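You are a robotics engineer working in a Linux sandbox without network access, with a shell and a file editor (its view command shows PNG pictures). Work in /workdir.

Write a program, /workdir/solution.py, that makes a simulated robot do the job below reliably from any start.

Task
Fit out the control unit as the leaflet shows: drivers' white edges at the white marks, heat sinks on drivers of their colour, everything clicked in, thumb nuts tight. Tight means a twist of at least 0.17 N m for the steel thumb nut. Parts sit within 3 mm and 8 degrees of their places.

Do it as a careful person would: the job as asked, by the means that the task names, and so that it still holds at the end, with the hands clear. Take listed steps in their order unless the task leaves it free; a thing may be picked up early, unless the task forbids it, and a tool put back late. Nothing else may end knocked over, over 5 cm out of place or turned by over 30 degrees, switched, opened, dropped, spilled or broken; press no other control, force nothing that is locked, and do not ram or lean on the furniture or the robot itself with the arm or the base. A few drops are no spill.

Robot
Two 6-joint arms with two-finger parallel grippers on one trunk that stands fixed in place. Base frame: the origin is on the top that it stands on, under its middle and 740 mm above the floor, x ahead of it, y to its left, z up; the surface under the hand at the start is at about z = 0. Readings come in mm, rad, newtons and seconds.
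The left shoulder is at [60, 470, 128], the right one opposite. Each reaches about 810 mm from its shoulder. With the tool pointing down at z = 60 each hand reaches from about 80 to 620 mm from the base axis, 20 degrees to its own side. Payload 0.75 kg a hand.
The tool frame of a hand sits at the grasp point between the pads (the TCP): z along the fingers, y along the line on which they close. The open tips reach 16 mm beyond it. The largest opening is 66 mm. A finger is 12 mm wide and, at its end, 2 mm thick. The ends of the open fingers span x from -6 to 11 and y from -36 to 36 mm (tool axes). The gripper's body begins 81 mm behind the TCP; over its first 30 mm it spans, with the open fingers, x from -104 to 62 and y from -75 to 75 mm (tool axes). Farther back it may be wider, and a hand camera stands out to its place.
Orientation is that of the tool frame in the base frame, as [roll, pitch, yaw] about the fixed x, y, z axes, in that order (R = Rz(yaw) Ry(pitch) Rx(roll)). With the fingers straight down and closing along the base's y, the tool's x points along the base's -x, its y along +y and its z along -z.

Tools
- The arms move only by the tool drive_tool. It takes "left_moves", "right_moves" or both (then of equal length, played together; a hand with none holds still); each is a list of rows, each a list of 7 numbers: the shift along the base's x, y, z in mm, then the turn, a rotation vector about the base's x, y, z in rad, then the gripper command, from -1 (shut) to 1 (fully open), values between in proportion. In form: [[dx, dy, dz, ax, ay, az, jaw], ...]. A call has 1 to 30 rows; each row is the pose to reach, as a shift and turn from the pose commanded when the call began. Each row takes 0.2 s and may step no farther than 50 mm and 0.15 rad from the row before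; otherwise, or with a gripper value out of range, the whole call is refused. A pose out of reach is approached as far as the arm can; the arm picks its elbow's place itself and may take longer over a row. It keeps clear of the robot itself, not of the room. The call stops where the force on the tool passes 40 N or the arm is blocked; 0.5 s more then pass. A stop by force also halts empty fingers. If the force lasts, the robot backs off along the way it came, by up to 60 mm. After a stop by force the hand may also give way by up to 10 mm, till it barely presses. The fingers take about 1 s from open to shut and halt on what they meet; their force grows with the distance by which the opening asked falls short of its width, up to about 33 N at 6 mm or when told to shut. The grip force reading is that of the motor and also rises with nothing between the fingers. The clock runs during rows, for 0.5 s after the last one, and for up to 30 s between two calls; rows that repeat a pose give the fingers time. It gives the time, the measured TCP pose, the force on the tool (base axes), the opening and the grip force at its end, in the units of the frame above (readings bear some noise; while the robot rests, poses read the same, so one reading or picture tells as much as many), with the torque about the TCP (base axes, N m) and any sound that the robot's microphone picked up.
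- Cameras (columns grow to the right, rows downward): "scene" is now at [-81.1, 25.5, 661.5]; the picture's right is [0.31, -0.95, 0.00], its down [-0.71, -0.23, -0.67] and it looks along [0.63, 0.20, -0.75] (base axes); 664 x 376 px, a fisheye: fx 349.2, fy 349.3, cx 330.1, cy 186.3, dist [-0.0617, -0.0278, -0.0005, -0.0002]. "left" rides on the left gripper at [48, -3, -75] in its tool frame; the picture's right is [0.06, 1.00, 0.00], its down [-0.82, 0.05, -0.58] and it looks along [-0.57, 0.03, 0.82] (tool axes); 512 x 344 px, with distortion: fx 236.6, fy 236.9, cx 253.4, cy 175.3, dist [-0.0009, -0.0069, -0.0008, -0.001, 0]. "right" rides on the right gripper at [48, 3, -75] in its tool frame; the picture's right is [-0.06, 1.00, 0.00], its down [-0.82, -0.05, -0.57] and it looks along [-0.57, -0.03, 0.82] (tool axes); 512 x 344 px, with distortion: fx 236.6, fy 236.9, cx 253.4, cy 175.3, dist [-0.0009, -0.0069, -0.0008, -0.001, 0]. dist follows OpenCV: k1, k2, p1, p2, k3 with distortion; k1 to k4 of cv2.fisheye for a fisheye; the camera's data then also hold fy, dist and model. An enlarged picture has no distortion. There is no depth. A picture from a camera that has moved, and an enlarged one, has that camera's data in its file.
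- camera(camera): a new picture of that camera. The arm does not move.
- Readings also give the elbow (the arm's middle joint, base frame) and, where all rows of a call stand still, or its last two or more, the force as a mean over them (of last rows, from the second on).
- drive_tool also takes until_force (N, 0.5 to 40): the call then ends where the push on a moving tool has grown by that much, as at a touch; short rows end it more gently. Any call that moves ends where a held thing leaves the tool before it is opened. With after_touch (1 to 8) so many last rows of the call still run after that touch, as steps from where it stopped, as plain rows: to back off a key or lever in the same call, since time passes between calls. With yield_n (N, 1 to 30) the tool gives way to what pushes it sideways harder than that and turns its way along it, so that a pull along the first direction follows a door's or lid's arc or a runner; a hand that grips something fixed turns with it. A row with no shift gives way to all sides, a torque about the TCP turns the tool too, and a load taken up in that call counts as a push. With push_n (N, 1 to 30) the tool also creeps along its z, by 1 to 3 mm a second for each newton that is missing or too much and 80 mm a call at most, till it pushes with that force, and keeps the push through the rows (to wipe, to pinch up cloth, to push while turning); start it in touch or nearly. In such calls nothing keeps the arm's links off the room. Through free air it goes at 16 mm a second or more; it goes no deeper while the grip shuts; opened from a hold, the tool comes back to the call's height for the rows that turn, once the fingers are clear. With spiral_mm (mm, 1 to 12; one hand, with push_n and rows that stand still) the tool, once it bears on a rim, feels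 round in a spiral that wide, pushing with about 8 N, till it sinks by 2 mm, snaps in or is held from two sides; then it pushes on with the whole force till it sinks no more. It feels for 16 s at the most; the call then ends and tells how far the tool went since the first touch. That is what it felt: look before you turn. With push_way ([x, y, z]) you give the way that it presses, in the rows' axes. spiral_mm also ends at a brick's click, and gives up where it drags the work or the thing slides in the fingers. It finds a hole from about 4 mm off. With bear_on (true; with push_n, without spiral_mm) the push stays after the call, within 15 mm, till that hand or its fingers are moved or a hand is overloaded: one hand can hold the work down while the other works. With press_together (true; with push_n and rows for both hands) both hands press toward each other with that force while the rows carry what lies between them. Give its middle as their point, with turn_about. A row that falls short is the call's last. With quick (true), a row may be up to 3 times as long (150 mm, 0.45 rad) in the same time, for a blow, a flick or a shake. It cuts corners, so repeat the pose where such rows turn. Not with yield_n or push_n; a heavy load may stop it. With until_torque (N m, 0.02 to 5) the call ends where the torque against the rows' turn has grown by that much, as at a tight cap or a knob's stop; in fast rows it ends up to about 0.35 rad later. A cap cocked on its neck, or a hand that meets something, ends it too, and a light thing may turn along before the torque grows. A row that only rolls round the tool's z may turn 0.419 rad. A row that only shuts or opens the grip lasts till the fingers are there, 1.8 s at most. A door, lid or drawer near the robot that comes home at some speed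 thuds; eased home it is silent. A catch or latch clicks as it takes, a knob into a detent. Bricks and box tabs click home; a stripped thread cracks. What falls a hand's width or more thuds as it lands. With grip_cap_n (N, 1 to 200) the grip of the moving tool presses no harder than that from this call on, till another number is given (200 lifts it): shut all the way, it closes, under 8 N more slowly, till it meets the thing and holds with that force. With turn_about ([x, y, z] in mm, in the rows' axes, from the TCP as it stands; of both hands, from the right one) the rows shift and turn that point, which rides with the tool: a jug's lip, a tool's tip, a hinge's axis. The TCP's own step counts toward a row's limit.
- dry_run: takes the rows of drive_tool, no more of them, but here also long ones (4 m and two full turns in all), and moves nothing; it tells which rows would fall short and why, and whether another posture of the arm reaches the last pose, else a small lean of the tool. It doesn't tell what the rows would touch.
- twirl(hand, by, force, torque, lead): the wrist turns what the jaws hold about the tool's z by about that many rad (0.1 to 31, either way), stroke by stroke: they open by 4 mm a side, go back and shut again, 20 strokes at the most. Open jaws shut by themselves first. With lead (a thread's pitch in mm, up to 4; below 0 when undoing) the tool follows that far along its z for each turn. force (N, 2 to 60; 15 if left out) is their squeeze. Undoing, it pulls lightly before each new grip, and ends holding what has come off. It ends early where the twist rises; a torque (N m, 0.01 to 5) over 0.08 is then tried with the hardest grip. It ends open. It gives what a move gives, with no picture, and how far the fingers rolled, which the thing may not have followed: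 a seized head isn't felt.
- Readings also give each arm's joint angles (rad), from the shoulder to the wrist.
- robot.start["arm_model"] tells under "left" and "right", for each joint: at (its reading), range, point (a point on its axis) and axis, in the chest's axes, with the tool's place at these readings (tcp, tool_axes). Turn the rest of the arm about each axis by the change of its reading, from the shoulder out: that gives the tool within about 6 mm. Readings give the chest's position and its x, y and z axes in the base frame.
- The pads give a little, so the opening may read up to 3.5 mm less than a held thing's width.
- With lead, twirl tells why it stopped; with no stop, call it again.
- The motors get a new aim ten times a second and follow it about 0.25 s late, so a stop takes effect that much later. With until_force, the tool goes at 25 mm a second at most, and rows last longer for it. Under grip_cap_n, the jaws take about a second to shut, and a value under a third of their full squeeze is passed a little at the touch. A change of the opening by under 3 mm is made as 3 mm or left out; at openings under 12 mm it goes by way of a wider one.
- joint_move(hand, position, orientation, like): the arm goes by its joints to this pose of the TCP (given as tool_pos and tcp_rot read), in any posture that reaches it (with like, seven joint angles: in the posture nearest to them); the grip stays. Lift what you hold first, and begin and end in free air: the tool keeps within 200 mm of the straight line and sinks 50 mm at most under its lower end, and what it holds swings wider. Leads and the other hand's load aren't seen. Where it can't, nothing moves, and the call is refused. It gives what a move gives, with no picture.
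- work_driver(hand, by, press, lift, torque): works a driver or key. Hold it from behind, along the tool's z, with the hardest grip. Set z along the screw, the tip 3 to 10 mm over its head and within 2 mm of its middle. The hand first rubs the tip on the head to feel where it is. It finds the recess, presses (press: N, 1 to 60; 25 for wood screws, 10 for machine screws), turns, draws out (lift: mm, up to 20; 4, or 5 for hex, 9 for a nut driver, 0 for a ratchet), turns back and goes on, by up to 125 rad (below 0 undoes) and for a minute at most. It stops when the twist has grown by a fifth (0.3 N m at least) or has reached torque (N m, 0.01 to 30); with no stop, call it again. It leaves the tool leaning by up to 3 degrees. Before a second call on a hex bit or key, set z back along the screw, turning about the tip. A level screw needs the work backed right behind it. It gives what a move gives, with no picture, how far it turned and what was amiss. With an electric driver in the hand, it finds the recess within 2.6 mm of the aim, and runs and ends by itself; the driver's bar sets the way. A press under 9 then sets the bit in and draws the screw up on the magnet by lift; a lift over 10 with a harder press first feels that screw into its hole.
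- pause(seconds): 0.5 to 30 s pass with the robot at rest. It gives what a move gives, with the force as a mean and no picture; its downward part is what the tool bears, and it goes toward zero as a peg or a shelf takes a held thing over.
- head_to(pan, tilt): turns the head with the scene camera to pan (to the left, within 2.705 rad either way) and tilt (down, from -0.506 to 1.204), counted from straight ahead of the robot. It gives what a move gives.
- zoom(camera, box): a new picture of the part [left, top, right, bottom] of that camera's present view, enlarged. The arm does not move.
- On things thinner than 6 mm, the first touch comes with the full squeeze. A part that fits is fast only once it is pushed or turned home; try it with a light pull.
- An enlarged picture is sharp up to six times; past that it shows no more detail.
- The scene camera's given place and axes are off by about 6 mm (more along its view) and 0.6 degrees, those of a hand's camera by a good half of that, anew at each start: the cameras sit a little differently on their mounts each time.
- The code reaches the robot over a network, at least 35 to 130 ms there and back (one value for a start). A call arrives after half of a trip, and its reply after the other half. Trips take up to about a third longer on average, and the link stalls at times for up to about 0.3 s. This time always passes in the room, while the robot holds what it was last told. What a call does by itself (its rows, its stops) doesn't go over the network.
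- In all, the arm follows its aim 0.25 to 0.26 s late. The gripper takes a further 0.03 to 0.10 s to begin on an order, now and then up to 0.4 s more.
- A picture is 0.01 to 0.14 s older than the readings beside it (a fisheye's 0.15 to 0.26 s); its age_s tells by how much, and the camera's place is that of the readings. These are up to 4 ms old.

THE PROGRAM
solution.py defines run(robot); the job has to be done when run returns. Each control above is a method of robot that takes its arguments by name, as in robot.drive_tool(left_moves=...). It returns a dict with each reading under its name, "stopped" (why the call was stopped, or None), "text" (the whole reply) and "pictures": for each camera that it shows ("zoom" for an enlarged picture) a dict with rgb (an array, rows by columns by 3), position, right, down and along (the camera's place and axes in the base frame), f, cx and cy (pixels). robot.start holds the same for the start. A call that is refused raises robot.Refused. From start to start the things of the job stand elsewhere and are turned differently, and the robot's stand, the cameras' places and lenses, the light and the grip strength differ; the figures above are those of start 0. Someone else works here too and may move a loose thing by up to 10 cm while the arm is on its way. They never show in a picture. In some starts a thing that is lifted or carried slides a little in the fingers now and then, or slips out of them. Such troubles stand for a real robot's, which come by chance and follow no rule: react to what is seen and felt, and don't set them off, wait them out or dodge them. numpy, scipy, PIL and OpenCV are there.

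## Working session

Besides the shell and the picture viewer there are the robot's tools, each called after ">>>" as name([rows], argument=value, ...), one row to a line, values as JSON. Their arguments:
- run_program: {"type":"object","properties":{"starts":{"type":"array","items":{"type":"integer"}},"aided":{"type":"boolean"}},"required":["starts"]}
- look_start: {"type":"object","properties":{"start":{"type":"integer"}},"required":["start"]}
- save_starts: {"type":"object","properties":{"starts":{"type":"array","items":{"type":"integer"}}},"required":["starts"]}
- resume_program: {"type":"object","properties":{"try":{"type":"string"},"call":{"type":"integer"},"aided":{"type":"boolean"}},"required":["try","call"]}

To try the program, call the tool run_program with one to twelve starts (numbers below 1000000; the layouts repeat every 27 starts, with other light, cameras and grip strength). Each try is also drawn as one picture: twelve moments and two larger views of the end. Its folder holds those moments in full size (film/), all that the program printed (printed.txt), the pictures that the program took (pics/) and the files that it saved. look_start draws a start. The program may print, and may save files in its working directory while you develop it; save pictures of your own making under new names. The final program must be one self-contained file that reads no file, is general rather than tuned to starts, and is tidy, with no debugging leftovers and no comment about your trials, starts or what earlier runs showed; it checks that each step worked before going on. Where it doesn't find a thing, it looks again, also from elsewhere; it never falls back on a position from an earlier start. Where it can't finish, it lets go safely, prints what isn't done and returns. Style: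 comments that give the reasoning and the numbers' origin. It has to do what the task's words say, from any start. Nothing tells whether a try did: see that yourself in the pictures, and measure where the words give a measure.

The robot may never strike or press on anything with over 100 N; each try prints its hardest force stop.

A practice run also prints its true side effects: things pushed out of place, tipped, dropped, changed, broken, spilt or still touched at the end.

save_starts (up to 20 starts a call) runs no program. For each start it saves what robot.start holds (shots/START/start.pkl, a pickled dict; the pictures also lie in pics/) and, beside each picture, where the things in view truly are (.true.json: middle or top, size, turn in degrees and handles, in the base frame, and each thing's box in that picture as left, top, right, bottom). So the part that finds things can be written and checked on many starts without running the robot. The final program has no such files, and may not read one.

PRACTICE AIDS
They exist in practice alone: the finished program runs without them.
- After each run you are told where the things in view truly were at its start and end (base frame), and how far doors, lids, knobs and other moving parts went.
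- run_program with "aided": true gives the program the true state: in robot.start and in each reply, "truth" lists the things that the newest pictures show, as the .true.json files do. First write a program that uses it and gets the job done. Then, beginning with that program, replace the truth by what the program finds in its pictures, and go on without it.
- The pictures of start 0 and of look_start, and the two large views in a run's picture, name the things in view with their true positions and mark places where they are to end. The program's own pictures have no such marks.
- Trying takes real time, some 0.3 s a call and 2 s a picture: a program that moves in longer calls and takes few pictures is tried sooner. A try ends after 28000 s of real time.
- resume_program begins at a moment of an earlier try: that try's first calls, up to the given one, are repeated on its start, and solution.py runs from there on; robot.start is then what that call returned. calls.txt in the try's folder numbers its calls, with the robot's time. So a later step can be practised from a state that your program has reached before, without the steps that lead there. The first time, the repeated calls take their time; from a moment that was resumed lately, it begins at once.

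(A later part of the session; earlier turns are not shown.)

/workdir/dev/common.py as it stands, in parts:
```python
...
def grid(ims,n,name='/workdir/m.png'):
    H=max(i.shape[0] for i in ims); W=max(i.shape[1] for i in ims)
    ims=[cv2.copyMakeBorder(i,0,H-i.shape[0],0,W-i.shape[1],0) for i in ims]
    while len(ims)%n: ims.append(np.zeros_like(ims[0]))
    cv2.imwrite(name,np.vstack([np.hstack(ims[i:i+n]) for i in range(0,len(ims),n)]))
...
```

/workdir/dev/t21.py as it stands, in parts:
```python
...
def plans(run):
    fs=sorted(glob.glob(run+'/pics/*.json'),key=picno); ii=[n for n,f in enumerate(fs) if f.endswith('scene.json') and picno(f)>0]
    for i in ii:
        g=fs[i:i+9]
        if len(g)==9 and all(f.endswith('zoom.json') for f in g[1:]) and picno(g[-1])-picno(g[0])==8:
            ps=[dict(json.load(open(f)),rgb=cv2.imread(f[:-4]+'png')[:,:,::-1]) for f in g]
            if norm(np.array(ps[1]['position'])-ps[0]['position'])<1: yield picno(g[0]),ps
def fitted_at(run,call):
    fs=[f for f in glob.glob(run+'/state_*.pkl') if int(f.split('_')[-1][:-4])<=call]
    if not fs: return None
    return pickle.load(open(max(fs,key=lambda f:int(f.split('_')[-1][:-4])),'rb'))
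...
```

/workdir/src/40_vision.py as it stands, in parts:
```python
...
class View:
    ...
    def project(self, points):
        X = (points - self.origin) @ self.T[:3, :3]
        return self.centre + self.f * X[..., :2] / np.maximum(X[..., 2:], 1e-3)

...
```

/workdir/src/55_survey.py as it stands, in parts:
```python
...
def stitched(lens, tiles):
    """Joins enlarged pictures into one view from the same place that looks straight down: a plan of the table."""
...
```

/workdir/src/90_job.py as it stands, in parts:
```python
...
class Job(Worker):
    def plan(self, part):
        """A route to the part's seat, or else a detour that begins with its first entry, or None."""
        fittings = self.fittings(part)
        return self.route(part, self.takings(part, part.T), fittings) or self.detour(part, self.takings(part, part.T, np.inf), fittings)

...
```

```bash
cd /workdir && cat src/65_grasps.py
```

```text
# ------------------------------------------------------------------ ways to hold the parts

# T is the tool's pose in the part's frame; axis is the part's axis along which the fingers close.
Grasp = collections.namedtuple('Grasp', 'number T axis width upright cost')
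# A way to work on a part that has the pose T, with the fingers opened so far.
Option = collections.namedtuple('Option', 'cost arm grasp T opening')

# For each kind: closing axis, the box whose two faces the pads may take, and a cost. The fuses, the relay and
# the blocks leave their upper ends free when held by their narrow sides: that is where the other hand takes them.
# Grasps that cost CARRY_ONLY or more are not for fitting, those of ASIDE_ONLY only for laying a part elsewhere.
CARRY_ONLY, ASIDE_ONLY = 20, 40
PINCHES = {
    'driver': [(0, (18, 25, 0, 5.4), 0), (1, (18, 25, 0, 5.6), 4), (2, (18, 25, -5.8, CHIP_TOP), ASIDE_ONLY)],
    'sink': [(1, (14, 14, 0, 13), 0), (0, (14, 14, 0, 13), 1), (2, (14, 14, 0, 13), CARRY_ONLY)],
    'fuse': [(0, (4.4, 18, 0, 12.4), 0), (1, (4.6, 18.2, 0, 9), CARRY_ONLY), (2, (4.6, 18, -6.6, 12.4), ASIDE_ONLY)],
    'relay': [(0, (14, 28, 0, 24), 0), (1, (14, 28, 0, 18), CARRY_ONLY), (2, (14, 28, -5.8, 24), ASIDE_ONLY)],
    'block': [(0, (12, 22, 0, 15), 0), (1, (12, 22, 0, 11), CARRY_ONLY), (2, (12, 22, -7.8, 15), ASIDE_ONLY)],
    'bridge': [(1, (40, 50, 0, BRIDGE_TOP), 0)],
    'nut': [(axis, (23.6, 23.6, 0, NUT_TOP), 0 if axis < 2 else ASIDE_ONLY) for axis in range(3)],
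    'fan': [(axis, (40, 40, 0, 15), 0) for axis in (0, 1)] + [(2, (40, 40, 0, 15), CARRY_ONLY)],
}
HANDS_APART = 20.0
DEEPEST, SPARE = 9.5, 0.8       # how far the tips go down a face at most, and how far they stay from its end


@functools.cache
def grasps_of(kind):
    """The hand may tilt about the line between its pads. If it comes askew, the pads turn the part as they shut."""
    grasps = []
    for axis, (width, depth, low, high), cost in PINCHES[kind]:
        size, middle = np.array([width, depth, high - low]), np.array([0, 0, (low + high) / 2])
        for k, sign, flip, tilt, skew in itertools.product(np.delete(range(3), axis), SIDES, SIDES, np.arange(-48, 49, 8) * DEG, (0, -0.35, 0.35)):
            straight = sign * np.eye(3)[k]
            closing = rotation(skew * straight)[:, axis]
            z = rotation(tilt * closing) @ straight
            R = np.column_stack([np.cross(flip * closing, z), flip * closing, z])
            # Of a tilted tip, the lower corner counts; the pad's middle stays on the middle of the face.
            deep = min(DEEPEST, size[k] - SPARE - 5 * abs(np.sin(tilt)))
            tip = middle + straight * (0.7 * deep - size[k] / 2) + z * 0.3 * deep / np.cos(tilt)
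            # A nut must lie on the axis that the wrist rolls about.
            T = pose(R, tip - R @ (TIP * [kind != 'nut', 1, 1]))
            awkward = abs(tilt) / DEG * 0.12 + max(abs(tilt) / DEG - 32, 0) * 0.3 + CARRY_ONLY * (kind == 'nut' and tilt != 0 and not cost)
            grasps.append(Grasp(len(grasps), T, axis, size[axis] + 20 * abs(skew), straight[2] < 0,
                                (ASIDE_ONLY + 10 if skew else cost) + awkward))
    return grasps


def pokes_of(part, lean):
    """Like grasps, but with the shut fingertips on its top, across a heat sink's fins. A part that has wedged
    askew comes free when its higher end is pressed; lean is its turn about its x and y."""
    uphill = np.clip(np.array([-lean[1], lean[0]]) / (4 * DEG), -1, 1)
    top = np.r_[uphill * np.maximum(part.shape.high[:2] - [4, 5], 0), part.shape.high[2]]
    return [grasp._replace(T=pose(grasp.T[:3, :3], top - grasp.T[:3, :3] @ TIP), width=0.0)
            for grasp in grasps_of(part.kind) if grasp.upright and grasp.axis == 0 and grasp.cost < CARRY_ONLY]


def pulled_back(T, distance):
    return T @ shift(z=-distance)


@functools.cache
def hands_apart(kind, first, second):
    """The room between two hands that hold a part by these of its grasps; 0 if their fingers would touch."""
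    a, b = grasps_of(kind)[first], grasps_of(kind)[second]
    if nearest(carry(b.T, hand_points(round(b.width + 6))[0]), [(fingers(round(a.width)), a.T)], 5) < 0:
        return 0.0
    return min(nearest(carry(p.T, np.vstack(hand_points(round(p.width + 10)))), [(HAND_BODY, q.T)]) for p, q in ((a, b), (b, a)))


class Planner(Room):
    def options(self, arm, part, twins, grasps, rise):
        """The ways in which the arm can work on the part at one of its twin poses and rise straight up from there, best first."""
        bodies = [(shape, at) for shape, at in self.bodies(but=part) if norm(carry(at, shape.middle) - twins[0][:3, 3]) < shape.radius + 400]
        # Far from the unit the arm's heights are some mm off; the table is then as low as the part seems to lie.
        found, floor = [], min(carry(twins[0], part.shape.corners)[:, 2].min(), 0)
        for twin, grasp in itertools.product(twins, grasps):
            tool = twin @ grasp.T
            lean = np.arccos(np.clip(-tool[2, 2], -1, 1))
            if lean > 60 * DEG:
                continue
            q, above = arm.solve(tool), arm.solve(shift(z=rise) @ tool)
            free = min(slack(q), slack(above))
            if free < 0 or abs(q[5] - above[5]) > 1:
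                continue
            for play, cost in ((5.0, 0), (2.5, 3)):
                opening = max(grasp.width + 2 * play, 13)
                fingers_room, hand_room = self.clearance(arm, q, opening, bodies)
                fingers_room = min(fingers_room, carry(tool, hand_points(round(opening))[0])[:, 2].min() - floor + 0.3)
                if fingers_room > 0.4 and hand_room > 5 and arm.allowed(tool, 3):
                    cost += 6 * (not arm.allowed(tool, 11)) + 4 * part.failures[arm.side, grasp.number]
                    cost += grasp.cost + lean / DEG * 0.05 + 25 * max(0.25 - free, 0) + 0.3 * max(25 - hand_room, 0) + 0.1 * abs(q[5])
                    found.append(Option(cost, arm, grasp, twin, opening))
                    break
        return sorted(found, key=lambda option: option.cost)

    def fittings(self, part):
        """The ways to set the part into its seat. A nut is turned about the tool's axis, so the hand can't tilt against
        it; where no arm reaches its stud upright, both lean a little, which the pads take up."""
        seat, grasps = self.unit @ part.seat, [grasp for grasp in grasps_of(part.kind) if grasp.upright and grasp.cost < CARRY_ONLY]
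        for lean in range(8) if part.kind == 'nut' else (0,):
            found = []
            for arm in self.arms:
                R = rotation(lean * DEG * unit(np.cross(UP, SHOULDER[arm.side] - seat[:3, 3]))) @ seat[:3, :3]
                found += self.options(arm, part, part.twins(pose(R, seat[:3, 3])), grasps, part.rim + 11)
            if found:
                break
        return sorted(found, key=lambda option: option.cost)

    def takings(self, part, T, limit=ASIDE_ONLY):
        twins, grasps = part.twins(T)[:3] if part.kind == 'nut' else [T], [grasp for grasp in grasps_of(part.kind) if grasp.cost < limit]
        return sorted((option for arm in self.arms for option in self.options(arm, part, twins, grasps, 8)), key=lambda option: option.cost)

    def meeting(self, part, giver, given, taker, taken):
        """A pose in the air at which one hand can take the part from the other, given the two grasps."""
        a, b = given.T[:3, 2], taken.T[:3, 2]
        apart = unit(a - b)
        down = unit(a + b) if norm(a + b) > 0.1 else given.T[:3, 0]
        own, across = np.column_stack([apart, down, np.cross(apart, down)]), unit(SHOULDER[taker.side] - SHOULDER[giver.side])
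        found, bodies = [], self.bodies(but=part)
        for x, y, z, yaw, swing in itertools.product((170, 230, 290), (-90, 0, 90), (90, 150, 210), (-0.5, 0, 0.5), np.arange(-1.2, 1.3, 0.4)):
            R = rz(yaw) @ ry(swing) @ np.column_stack([across, -UP, np.cross(across, -UP)]) @ own.T
            T = pose(R, (x, y, z))
            postures = giver.solve(T @ given.T), taker.solve(T @ taken.T), taker.solve(pulled_back(T @ taken.T, 60))
            free = min(map(slack, postures))
            if free > 0.08:
                found.append((z / 60 + abs(swing) + abs(yaw) + 15 * max(0.35 - free, 0), T, postures))
        for cost, T, postures in sorted(found, key=lambda entry: entry[0])[:60]:
            if all(min(self.clearance(arm, q, 40, bodies)) > 25 for arm, q in zip((giver, taker, taker), postures)):
                return T
        return None

    def route(self, part, takings, fittings):
        """The best way from one of the takings to the seat: (taking, meeting or None, fitting), or None if there is none."""
        pairs = sorted(itertools.product(takings, fittings), key=lambda pair: pair[0].cost + pair[1].cost)
        for taking, fitting in pairs:
            if taking.arm is fitting.arm and taking.grasp is fitting.grasp:
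                return taking, None, fitting
        # What stands upright is better laid down within the other arm's reach than passed on in the air.
        crossed = [(taking, fitting, hands_apart(part.kind, taking.grasp.number, fitting.grasp.number)) for taking, fitting in pairs
                   if taking.arm is not fitting.arm and taking.grasp.axis != fitting.grasp.axis and not taking.grasp.upright]
        crossed.sort(key=lambda entry: entry[0].cost + entry[1].cost + 0.3 * max(HANDS_APART + 15 - entry[2], 0))
        for taking, fitting, _ in [entry for entry in crossed if entry[2] > HANDS_APART][:8]:
            meeting = self.meeting(part, taking.arm, taking.grasp, fitting.arm, fitting.grasp)
            if meeting is not None:
                return taking, meeting, fitting
        return None

    def free_poses(self, part, T, hand):
        """Poses on free spots between the arms: on the side that is lowest at T, then on those it usually lies on,
        and at last just as it hangs in a hand that points along hand and is turned upright."""
        bodies = self.bodies(but=part)
        upper = np.abs(T[2, :3]).argmax()
        sides = [(upper, np.sign(T[2, upper]))] + ([(0, 1), (0, -1)] if part.lying else [(2, 1)])
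        for up in [sign * T[:3, axis] for axis, sign in dict.fromkeys(sides)] + [-hand]:
            level, rests = Rotation.align_vectors([UP], [up])[0].as_matrix() @ T[:3, :3], []
            for yaw in np.arange(12) * np.pi / 6:
                spots = []
                for x, y in itertools.product(range(120, 440, 25), range(-200, 201, 25)):
                    rest = part.resting(rz(yaw) @ level, (x, y, 0))
                    room = nearest(carry(rest, part.shape.edge_at[::25]), bodies, 45)
                    if room > 12:
                        spots.append((np.hypot(x - 180, 2.5 * y) / 10 - room + norm(gap(T, rest)[3:]), rest))
                spots.sort(key=lambda entry: entry[0])
                rests += spots[:24:8]
            yield from (rest for _, rest in sorted(rests, key=lambda entry: entry[0]))

    def detour(self, part, takings, fittings):
        """A way to take the part and to lay it down where a route begins, or failing that anywhere: (taking, laying) or None."""
        def layings(taking, rest):
            # If the fingertips reach past the part, it is let go of that much above the table.
            rest = rest @ inv(takings[0].T) @ taking.T
            below = -carry(rest @ taking.grasp.T, hand_points(round(taking.grasp.width + 10))[0])[:, 2].min()
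            return self.options(taking.arm, part, [shift(z=max(below + 1, 0)) @ rest], [taking.grasp], 8)

        anywhere = None
        for rest in self.free_poses(part, takings[0].T, (takings[0].T @ takings[0].grasp.T)[:3, 2]) if takings else ():
            ways = [(taking, laying) for taking in takings[:40] for laying in layings(taking, rest)]
            if ways:
                way = min(ways, key=lambda way: way[0].cost + way[1].cost)
                anywhere = anywhere or way
                if self.route(part, self.takings(part, rest), fittings):
                    return way
        return anywhere
```

```bash
cd /workdir && cat dev/t21.py; cat dev/t10.py; cat src/30_models.py | sed -n 1,40p; sed -n 140,204p src/30_models.py
```

```text
# all surveys of all runs: leaflet, racks, unit
exec(open('dev/common.py').read())
import os
def plans(run):
    fs=sorted(glob.glob(run+'/pics/*.json'),key=picno); ii=[n for n,f in enumerate(fs) if f.endswith('scene.json') and picno(f)>0]
    for i in ii:
        g=fs[i:i+9]
        if len(g)==9 and all(f.endswith('zoom.json') for f in g[1:]) and picno(g[-1])-picno(g[0])==8:
            ps=[dict(json.load(open(f)),rgb=cv2.imread(f[:-4]+'png')[:,:,::-1]) for f in g]
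            if norm(np.array(ps[1]['position'])-ps[0]['position'])<1: yield picno(g[0]),ps
def fitted_at(run,call):
    fs=[f for f in glob.glob(run+'/state_*.pkl') if int(f.split('_')[-1][:-4])<=call]
    if not fs: return None
    return pickle.load(open(max(fs,key=lambda f:int(f.split('_')[-1][:-4])),'rb'))
if __name__=='__main__':
  for run in sys.argv[1:]:
    out=[]
    for c,ps in plans(run):
        s=Survey(stitched(ps[0],ps[1:]))
        try: T=s.leaflet(); out.append(f'{c}:{T[0,3]:.0f},{T[1,3]:.0f},{yaw_of(T)/DEG:.0f}')
        except Trouble as e: out.append(f'{c}:none')
    print(run[5:],*out[:14])
exec(open('/workdir/dev/common.py').read())
src=open('/workdir/dev/harness.py').read(); exec(src[src.index('SH='):src.index('def harness')]); CALLS=[0]; LAST=[0]
class FakeLink:
    def __init__(s,r): s.angles={k:np.array([0,-.5,1.8,0,1.5,0.]) for k in SHOULDER}; s.last={'left_gripper_width':30,'right_gripper_width':30}
Link=FakeLink; Arm.allowed=lambda s,T,spare:True
def offline(path): return restore(Job,None,pickle.load(open(path,'rb')))
if __name__=='__main__':
    room=offline('runs/020_start1/state_80.pkl')
    for k in (0,4,8,11,12,14,15,17):
        part=room.parts[k]; t=time.time(); fit_=[o for a in room.arms for o in room.fittings(a,part)]; line=f'{part.kind} {len(fit_)} {time.time()-t:.1f}s:'
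        for name,R in (('up',np.eye(3)),('x',ry(np.pi/2)),('y',rx(np.pi/2)),('down',rx(np.pi))):
            t=time.time(); res=[room.route(part,part.resting(rz(yaw)@R,(130,y)),fit_) for yaw in (0,.8,1.6,2.4) for y in (-20,)]
            line+=f' {name} '+''.join('-' if r is None else 'd' if r[1] is None else 'h' for r in res)+f' {(time.time()-t)/4:.1f}s'
        print(line,flush=True)

# ------------------------------------------------------------------ the things of the job
# All sizes were measured from close pictures. A part's origin is the middle of the face that it sits on
# when it is fitted, with z up and x along the unit.

PCB_TOP, POST_TOP, STUD_TOP = 42.2, 76.2, 94.0
BACK_ROW, FRONT_ROW, POST_X = 22.0, -30.0, 95.0
# The leaflet's order, from the unit's -x end.
DRIVER_X = {'red': -54.0, 'green': -18.0, 'blue': 18.0, 'purple': 54.0}
FUSE_X = {'red': -70.0, 'blue': -47.0, 'yellow': -24.0}
RELAY_X = 4.0
BLOCK_X = {'green': 36.0, 'orange': 65.0}
SOCKET_TOP = {'driver': 50.65, 'fuse': 52.15, 'relay': 51.2, 'block': 53.2}
CHIP_TOP, CHIP_Y, BRIDGE_TOP, NUT_TOP = 7.4, 1.5, 8.8, 13.0
SIDES = (-1, 1)


def unit_solids():
    def socket(kind, x, y, width, depth, paint):
        return box(about(x, width), about(y, depth), (PCB_TOP, SOCKET_TOP[kind]), paint)

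    solids = [box(210, 130, (6, 37.1), 'case'), box(170, 112.1, (39.6, PCB_TOP), 'pcb'),
              box(10, about(-6, 10), (PCB_TOP, 42.9), 'black'), socket('relay', RELAY_X, FRONT_ROW, 16.2, 28.1, 'white')]
    for x in DRIVER_X.values():
        solids += [socket('driver', x, BACK_ROW, 20, 24, 'black'), box(about(x, 14.3), (4.85, 8.1), (PCB_TOP, 42.4), 'white')]
    solids += [socket('fuse', x, FRONT_ROW, 9, 22, 'black') for x in FUSE_X.values()]
    solids += [socket('block', x, FRONT_ROW, 14.1, 25.1, colour) for colour, x in BLOCK_X.items()]
    for side in SIDES:
        solids += [box(about(side * POST_X, 16), about(BACK_ROW, 30), (36, POST_TOP), 'case', 0.9),
                   disc(side * POST_X, BACK_ROW, 5.8, (POST_TOP, STUD_TOP), 'white', 12)]
        solids += [disc(side * 80, y, 5, (PCB_TOP, 43.6), 'steel', 10) for y in (-51, 51)]
    return solids


def driver_solids(colour):
    solids = [box(18, (-12.45, 12.5), (4, 5.4), colour), box(16.9, (-12.5, -8.73), (3.99, 5.85), 'white'),
              box(8.9, about(CHIP_Y, 8.9), (5.4, CHIP_TOP), 'black')]
    for side in SIDES:
        solids += [box(about(side * 6.35, 4.3), 23.6, (0, 4), colour)]
        solids += [box(about(side * 6.35, 0.65), about((k - 3.5) * 2.54, 0.65), (-5.8, 0), 'brass') for k in range(8)]
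        yaws = np.arange(0, 360 / (1 if self.lying else self.turns), 6 if self.kind == 'bridge' else 15) * DEG
        return [self.resting(rz(yaw) @ (LYING if self.lying else np.eye(3)), spot) for yaw in yaws]

    def any_poses(self, spot):
        """Rotations some 25 degrees apart."""
        ups = [(0, 0), (np.pi, 0)] + [(lean * DEG, a) for lean, n in ((25, 6), (55, 10), (90, 12), (135, 8))
                                      for a in np.arange(0, 2 * np.pi / self.turns - 0.01, 2 * np.pi / n)]
        return [self.resting(rz(yaw) @ ry(lean) @ rz(a), spot) for lean, a in ups for yaw in np.arange(0, 360, 24) * DEG]


def spot_under(place, unit_pose):
    """The spot on the table, or on the unit's board, under a place."""
    on_unit = (np.abs(carry(inv(unit_pose), place)[:2]) < UNIT.high[:2]).all()
    return np.array([place[0], place[1], PCB_TOP * on_unit])


def parts_in_order():
    """The leaflet's steps 2 to 9."""
    on_driver, on_bridge = SOCKET_TOP['driver'] + CHIP_TOP, POST_TOP + BRIDGE_TOP
    return [
        *(Part('driver', c, driver_solids, shift(x, BACK_ROW, SOCKET_TOP['driver']), 1) for c, x in DRIVER_X.items()),
        *(Part('sink', c, sink_solids, shift(x, BACK_ROW + CHIP_Y, on_driver)) for c, x in DRIVER_X.items()),
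        *(Part('fuse', c, fuse_solids, shift(x, FRONT_ROW, SOCKET_TOP['fuse']), lying=True) for c, x in FUSE_X.items()),
        Part('relay', 'white', relay_solids, shift(RELAY_X, FRONT_ROW, SOCKET_TOP['relay']), lying=True),
        *(Part('block', c, block_solids, shift(x, FRONT_ROW, SOCKET_TOP['block']), lying=True) for c, x in BLOCK_X.items()),
        Part('bridge', 'orange', bridge_solids, shift(0, BACK_ROW, POST_TOP)),
        *(Part('nut', 'steel', nut_solids, shift(side * POST_X, BACK_ROW, on_bridge), 12) for side in SIDES),
        Part('fan', 'black', fan_solids, shift(0, BACK_ROW, on_bridge), 4)]


# ------------------------------------------------------------------ the hand, in its tool frame

TIP = np.array([3.3, 0.0, 16.0])        # the middle between the fingers' ends, which are 10 mm wide


def finger_solids(opening):
    """Each finger is an A-frame. From its end, the inner face falls back by 0.10 mm a mm and the outer by 0.46."""
    solids = []
    for side in SIDES:
        def prism(*corners):
            return Solid([(x, side * (opening / 2 + y), z) for x, z in corners
                          for y in (0.103 * (16 - max(z, -34)), 1.8 + 0.455 * (16 - max(z, -34)))], 'finger')

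        solids += [prism((3.3, 16), (8.3, 16), (17.9, -34), (8.2, -34), (2, -1.5)),
                   prism((3.3, 16), (-1.7, 16), (-20.1, -34), (-9.9, -34), (2, -1.5)),
                   prism((17.9, -34), (8.2, -34), (19, -58), (27, -60), (29, -52), (27, -46)),
                   prism((-20.1, -34), (-9.9, -34), (-18, -58), (-28, -58)), prism((-27, -56), (26, -56), (22, -70), (-22, -70))]
    return solids


@functools.cache
def fingers(opening):
    return Shape(finger_solids(opening), 0.7)


# Rail, camera, empty camera mount and wrist, each a little larger than it shows in pictures.
HAND_BODY = Shape([box((-28, 30), 152, (-112, -68), 'black'), box((25, 64), 40, (-115, -64), 'black'),
                   box((-105, -20), 56, (-140, -80), 'black'), box(70, 84, (-235, -112), 'black')], 8)


@functools.cache
def hand_points(opening):
    """Points on the fingers, and on the rest of the hand."""
    on_fingers = fingers(2).edge_at[::5]
    return on_fingers + np.outer(np.sign(on_fingers[:, 1]), [0, opening / 2 - 1, 0]), HAND_BODY.edge_at
```

```bash
cd /workdir && ls runs/056_start2/pics | head -24; ls shots; ls dev; cat dev/common.py; sed -n 100,140p src/30_models.py
```

```text
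000_left.json
000_left.png
000_right.json
000_right.png
000_scene.json
000_scene.png
003_zoom.json
003_zoom.png
006_zoom.json
006_zoom.png
009_zoom.json
009_zoom.png
011_zoom.json
011_zoom.png
016_scene.json
016_scene.png
017_zoom.json
017_zoom.png
018_zoom.json
018_zoom.png
019_zoom.json
019_zoom.png
020_zoom.json
020_zoom.png
0
1
10
11
12
13
14
15
16
17
18
19
2
3
4
5
6
7
8
9
an1.py
an2.py
an3.py
an4.py
an5.py
an6.py
base0.py
cal.pkl
cal1.py
cal2.py
cal3.pkl
cal3.py
cal4.py
cal5.py
cal6.py
common.py
finger.pkl
finger3.pkl
geo_blk.py
geo_brg.py
geo_drv2.py
geo_finger.py
geo_finger2.py
geo_finger3.py
geo_finger4.py
geo_hand.py
geo_leaf.py
geo_nut.py
geo_parts.py
geo_unit.py
geo_unit2.py
geo_unit3.py
harness.py
ins.py
kin0.py
mkstate.py
mont.py
mv.py
ortho.py
plot.py
reach.py
stats.py
sub.py
t1.py
t10.py
t11.py
t12.py
t13.py
t14.py
t15.py
t16.py
t17.py
t18.py
t19.py
t2.py
t20.py
t21.py
t22.py
t23.py
t3.py
t4.py
t5.py
t6.py
t7.py
t8.py
t9.py
u_dims.pkl
u_init.pkl
x_all.py
x_brg.py
x_drv.py
x_fric.py
x_kick.py
x_nut.py
x_read.py
x_rock.py
x_rock2.py
x_sag.py
x_scan.py
x_self.py
x_seq.py
x_setup.py
x_side.py
x_spi.py
x_stick.py
x_survey.py
x_twist.py
x_wedge.py
import pickle,glob,sys,time,json
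for _f in sorted(glob.glob('/workdir/src/[0-9]*.py')): exec(compile(open(_f).read(),_f,'exec'))
def log(*a): print(*[np.round(x,2) if isinstance(x,(float,np.floating)) else x for x in a])
np.set_printoptions(precision=3,suppress=True,linewidth=170)
def camT(d): 
    R=np.array([d['right'],d['down'],d['along']]).T
    U,_,V=np.linalg.svd(R); return pose(U@V,d['position'])
def draw(view,bodies,up=2,gain=1.3,others=()):
    im=cv2.resize(np.clip(view.rgb*gain,0,255).astype('u1')[:,:,::-1],None,fx=up,fy=up,interpolation=cv2.INTER_CUBIC)
    im=np.ascontiguousarray(im)
    for i,(sh,T) in enumerate(bodies):
        o=Outline(view,sh,T,[b for j,b in enumerate(bodies) if j!=i]+list(others),most=3000)
        if not len(o.points): continue
        at,off,st=o.match(view,T,2.5)
        for p,f,s,c in zip(at,off,st,o.crease):
            col=(0,255,0) if abs(f)<1 and s>0.3 else ((255,0,255) if not c else (255,200,0))
            cv2.circle(im,tuple(np.round((p+.5)*up-.5).astype(int).tolist()),1 if up>=2 else 0,col,-1)
    return im
def grid(ims,n,name='/workdir/m.png'):
    H=max(i.shape[0] for i in ims); W=max(i.shape[1] for i in ims)
    ims=[cv2.copyMakeBorder(i,0,H-i.shape[0],0,W-i.shape[1],0) for i in ims]
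    while len(ims)%n: ims.append(np.zeros_like(ims[0]))
    cv2.imwrite(name,np.vstack([np.hstack(ims[i:i+n]) for i in range(0,len(ims),n)]))
def label(im,t):
    cv2.putText(im,t,(3,13),0,0.45,(0,0,0),3); cv2.putText(im,t,(3,13),0,0.45,(0,255,255),1); return im
def refine_dims(build,P,free,views,Ts,others=None,rounds=4,reach=(6,4,3,2.5),sig=2.0,verbose=True):
    """joint least squares over named dimensions and the views' poses"""
    P=dict(P); P0=dict(P); Ts=list(Ts)
    for rd in range(rounds):
        sh=build(P); rows=[]; nf=len(free); n=nf+6*len(views)
        dsh=[]
        for k in free:
            Q=dict(P); Q[k]+=0.01; dsh.append([ (a.points-b.points)/0.01 for a,b in zip(build(Q,True),sh.solids)])
        A=[];b=[];w=[]
        for i,(v,T) in enumerate(zip(views,Ts)):
            oth=others[i] if others else ()
            o=Outline(v,sh,T,oth,3000,blind=oth)
            if len(o.points)<10: continue
            at,off,st=o.match(v,T,reach[min(rd,len(reach)-1)])
            J=pixel_slopes(v,T,o.points,o.across); M=np.zeros((len(at),n)); M[:,nf+6*i:nf+6*i+6]=J
            ids=sh.edge_id[o.index]
            Pa=np.array([sh.solids[k].points[a] for k,a,_ in ids]); Pb=np.array([sh.solids[k].points[c] for k,_,c in ids])
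            t=(np.linalg.norm(o.points-Pa,axis=1)/np.linalg.norm(Pb-Pa,axis=1))[:,None]
            for j,D in enumerate(dsh):
                d=np.array([D[k][a] for k,a,_ in ids])*(1-t)+t*np.array([D[k][c] for k,_,c in ids])
                M[:,j]=(J[:,:3]*d).sum(1)
            A.append(M); b.append(off); w.append(st*np.where(o.crease,.5,1))
        A=np.vstack(A); b=np.concatenate(b); w=np.concatenate(w); x=np.zeros(n)
        reg=np.r_[np.full(nf,1/sig**2),np.tile([.01,.01,.01,10,10,10],len(views))]
        r0=np.r_[[P0[k]-P[k] for k in free],np.zeros(6*len(views))]
        for it in range(8):
            s=max(0.5,reach[min(rd,len(reach)-1)]/(2+it))
            ww=w/(1+((b-A@x)/s)**2)**2
            H=A.T@(A*ww[:,None])+np.diag(reg); x=np.linalg.solve(H,A.T@(ww*b)+reg*r0)
        for j,k in enumerate(free): P[k]+=x[j]
        Ts=[T@step(x[nf+6*i:nf+6*i+6]) for i,T in enumerate(Ts)]
    sd=np.sqrt(np.diag(np.linalg.inv(H)))[:nf]
    if verbose: print('rms',np.sqrt((ww*(b-A@x)**2).sum()/ww.sum()).round(3),' '.join(f'{k}={P[k]:.2f}({s:.2f})' for k,s in zip(free,sd)))
    return P,Ts
def thin(sh,keep):
    for a in('edge_at','edge_way','face_a','face_b','edge_id','edge_sharp'): setattr(sh,a,getattr(sh,a)[keep])
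    return sh
def refine2(solids,P,free,obs,Ts,reach=(6,4,3,2.5),sig=2.0,cut=None,spacing=.5,posereg=None,T0=None):
    """obs: (view, arg, pose number[, others]); solids(P,arg) -> list of solids"""
    P=dict(P); P0=dict(P); Ts=list(Ts); nf=len(free); n=nf+6*len(Ts)
    for rc in reach:
        A=[];b=[];w=[];cache={}
        for ob in obs:
            v,arg,i=ob[:3]; oth=ob[3] if len(ob)>3 else ()
            if arg not in cache:
                sh=Shape(solids(P,arg),spacing)
                if cut: thin(sh,cut(sh.edge_at))
                ds=[]
                for k in free:
                    Q=dict(P); Q[k]+=0.01; ds.append([(a.points-c.points)/0.01 for a,c in zip(solids(Q,arg),sh.solids)])
                cache[arg]=sh,ds
            sh,dsh=cache[arg]; T=Ts[i]
            o=Outline(v,sh,T,oth,3000,blind=oth)
            if len(o.points)<10: continue
            at,off,st=o.match(v,T,rc)
            J=pixel_slopes(v,T,o.points,o.across); M=np.zeros((len(at),n)); M[:,nf+6*i:nf+6*i+6]=J
            ids=sh.edge_id[o.index]
            Pa=np.array([sh.solids[k].points[a] for k,a,_ in ids]); Pb=np.array([sh.solids[k].points[c] for k,_,c in ids])
            t=(np.linalg.norm(o.points-Pa,axis=1)/np.linalg.norm(Pb-Pa,axis=1))[:,None]
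            for j,D in enumerate(dsh):
                d=np.array([D[k][a] for k,a,_ in ids])*(1-t)+t*np.array([D[k][c] for k,_,c in ids])
                M[:,j]=(J[:,:3]*d).sum(1)
            A.append(M); b.append(off); w.append(st*np.where(o.crease,.3,1))
        A=np.vstack(A); b=np.concatenate(b); w=np.concatenate(w); x=np.zeros(n)
        pr=np.tile([.01,.01,.01,10,10,10],len(Ts)) if posereg is None else np.concatenate(posereg)
        reg=np.r_[np.full(nf,1/sig**2),pr]
        r0=np.r_[[P0[k]-P[k] for k in free],np.zeros(6*len(Ts)) if T0 is None else np.concatenate([gap(a,c) for a,c in zip(Ts,T0)])]
        for it in range(8):
            s=max(0.5,rc/(2+it)); ww=w/(1+((b-A@x)/s)**2)**2
            H=A.T@(A*ww[:,None])+np.diag(reg); x=np.linalg.solve(H,A.T@(ww*b)+reg*r0)
        for j,k in enumerate(free): P[k]+=x[j]
        Ts=[T@step(x[nf+6*i:nf+6*i+6]) for i,T in enumerate(Ts)]
    sd=np.sqrt(np.diag(np.linalg.inv(H)))[:nf]
    print('rms',np.sqrt((ww*(b-A@x)**2).sum()/ww.sum()).round(3),'inl',(ww.sum()/w.sum()).round(2),' '.join(f'{k}={P[k]:.2f}({s:.2f})' for k,s in zip(free,sd)))
    return P,Ts
KN={'motor driver':'driver','heat sink':'sink','blade fuse':'fuse','terminal block':'block'}
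def myname(n):
    for a,b in KN.items(): n=n.replace(a,b)
    return {'relay':'white relay','fan bridge':'orange bridge','steel thumb nut':'steel nut','square fan':'black fan'}.get(n,n)
def crop(view,X,half,bodies,size=200,others=()):
    s=view.scale(X); p=view.project(X); up=size/2/(half*s)
    im=cv2.warpAffine(np.clip(view.rgb/view.gain*1.1,0,255).astype('u1')[:,:,::-1],np.array([[up,0,size/2-up*p[0]],[0,up,size/2-up*p[1]]]),(size,size),flags=cv2.INTER_CUBIC)
    for sh,T in bodies:
        o=Outline(view,sh,T,others,most=500)
        if len(o.points):
            for q in (view.project(carry(T,o.points))-p)*up+size/2: cv2.circle(im,tuple(q.round().astype(int).tolist()),0,(0,255,255),-1)
    return im
def picno(f): return int(f.split('/')[-1].split('_')[0])
def load_views(run):
    D=pickle.load(open(run+'/dev.pkl','rb')); js=[(f,json.load(open(f))) for f in sorted(glob.glob(run+'/pics/*_zoom.json'),key=picno)]; k=0
    for v in D['views']:
        while abs(js[k][1]['f']-v['f'])>.06 or abs(js[k][1]['cx']-v['c'][0])>.06 or abs(js[k][1]['cy']-v['c'][1])>.06: k+=1
        v['pic']=dict(js[k][1]); v['file']=js[k][0][:-4]+'png'; k+=1
    return D
def view_of(v):
    return View(dict(v['pic'],rgb=cv2.imread(v['file'])[:,:,::-1]),v['T'],v['tint'])
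def load_plan(run,k=0):
    fs=sorted(glob.glob(run+'/pics/*.json'),key=picno); i=[n for n,f in enumerate(fs) if f.endswith('scene.json') and picno(f)>0][k]
    ps=[dict(json.load(open(f)),rgb=cv2.imread(f[:-4]+'png')[:,:,::-1]) for f in fs[i:i+9]]
    return stitched(ps[0],ps[1:])
FUSE_RACK = rack(237, [(x, 9, 22, 12.5, (0,), 2.5) for x in (-99.5, -61, -22.5)] + [(17.5, 16, 28, 11.5, (-3.2, 3.2), 2.5)]
                 + [(x, 14, 25, 13.5, (0,), 8.5) for x in (61, 102.5)])
# The leaflet is an A3 board that leans back by 30 degrees; its origin is the middle of its foot. Its ends are found
# less surely than its foot, so it is taken to be 15 mm longer at each.
LEAFLET = Shape([Solid([(x, y, z) for y in (-225, 225) for x, z in ((0, 0), (150, 257), (200, 0))], 'white')], 6)
ARM_BASE = Shape([disc(0, 0, 220, (0, 22), 'case', 12), disc(0, 0, 150, (0, 190), 'case', 12), box((-220, 0), 130, (0, 90), 'case')], 8)
HEAD_POST = Shape([disc(5, 0, 110, (0, 12), 'steel', 12),
                   Solid([(x, y, z) for y in (-40, 40) for x, z in ((-40, 0), (45, 0), (-120, 400), (-40, 400))], 'case')], 8)
LYING = ry(np.pi / 2)


class Part:
    """A part of the job. seat is its place in the unit's frame; T is where it is, None while that is unknown."""

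    def __init__(self, kind, colour, solids, seat, turns=2, lying=False):
        self.kind, self.colour, self.name = kind, colour, f'{colour} {kind}'
        self.shape, self.seat, self.lying = Shape(solids(colour), 1.0 if kind == 'bridge' else 0.5), seat, lying
        self.turns = turns      # so many turns about its z leave it looking the same
        self.T = None
        self.seated = self.clicked = self.fitted = False        # it was left in its seat; it snapped; it was checked there
        self.hints = []                             # places where it may be
        self.failures = collections.Counter()       # by arm and grasp
        # At this height above its seat it first meets something: with its pins, or on the studs or the lugs.
        self.rim = {'bridge': STUD_TOP - POST_TOP, 'nut': STUD_TOP - POST_TOP - BRIDGE_TOP, 'fan': 4.2}.get(kind, -self.shape.low[2])

    def twins(self, T):
        return [T @ pose(rz(2 * np.pi * k / self.turns)) for k in range(self.turns)]

    def turned_like(self, T, like):
        """The same thing as at T, described by the pose that is nearest to like."""
        M = T[:3, :3].T @ like[:3, :3]
        angle, period = np.arctan2(M[1, 0] - M[0, 1], M[0, 0] + M[1, 1]), 2 * np.pi / self.turns
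        return T @ pose(rz(angle if self.kind == 'nut' else period * round(angle / period)))

    def resting(self, R, spot):
        """Its pose when it is turned by R and rests on the level of that spot, with its middle over it."""
        middle = R @ self.shape.middle
        return pose(R, (spot[0] - middle[0], spot[1] - middle[1], spot[2] - (self.shape.corners @ R[2]).min()))

    def usual_poses(self, spot):
        yaws = np.arange(0, 360 / (1 if self.lying else self.turns), 6 if self.kind == 'bridge' else 15) * DEG
```

```bash
cd /workdir && cat > dev/t24.py <<'EOF'
# plan of the k-th survey of a run, with beliefs of the first checkpoint
exec(open('dev/t21.py').read().split("if __name__")[0])
ims=[]
for arg in sys.argv[1:]:
    run,k=arg.split(':'); c,ps=list(plans('runs/'+run))[int(k)]; plan=stitched(ps[0],ps[1:])
    im=np.ascontiguousarray(np.clip(plan.rgb/plan.gain*1.1,0,255).astype('u1')[:,:,::-1])
    st=fitted_at('runs/'+run,max(c,90))
    for p in st['parts']:
        if p['T'] is not None and not p['seated']:
            q=plan.project(p['T'][:3,3]).astype(int); cv2.circle(im,tuple(q.tolist()),32,(0,255,255),1); cv2.putText(im,p['name'],(q[0]-50,q[1]+48),0,.6,(0,255,255),1)
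    ims.append(cv2.resize(im[150:],None,fx=.8,fy=.8,interpolation=cv2.INTER_AREA))
grid(ims,1)
EOF
rm -f m.png; python3 dev/t24.py 056_start2:0 056_start8:0
```

```text
(no output)
```

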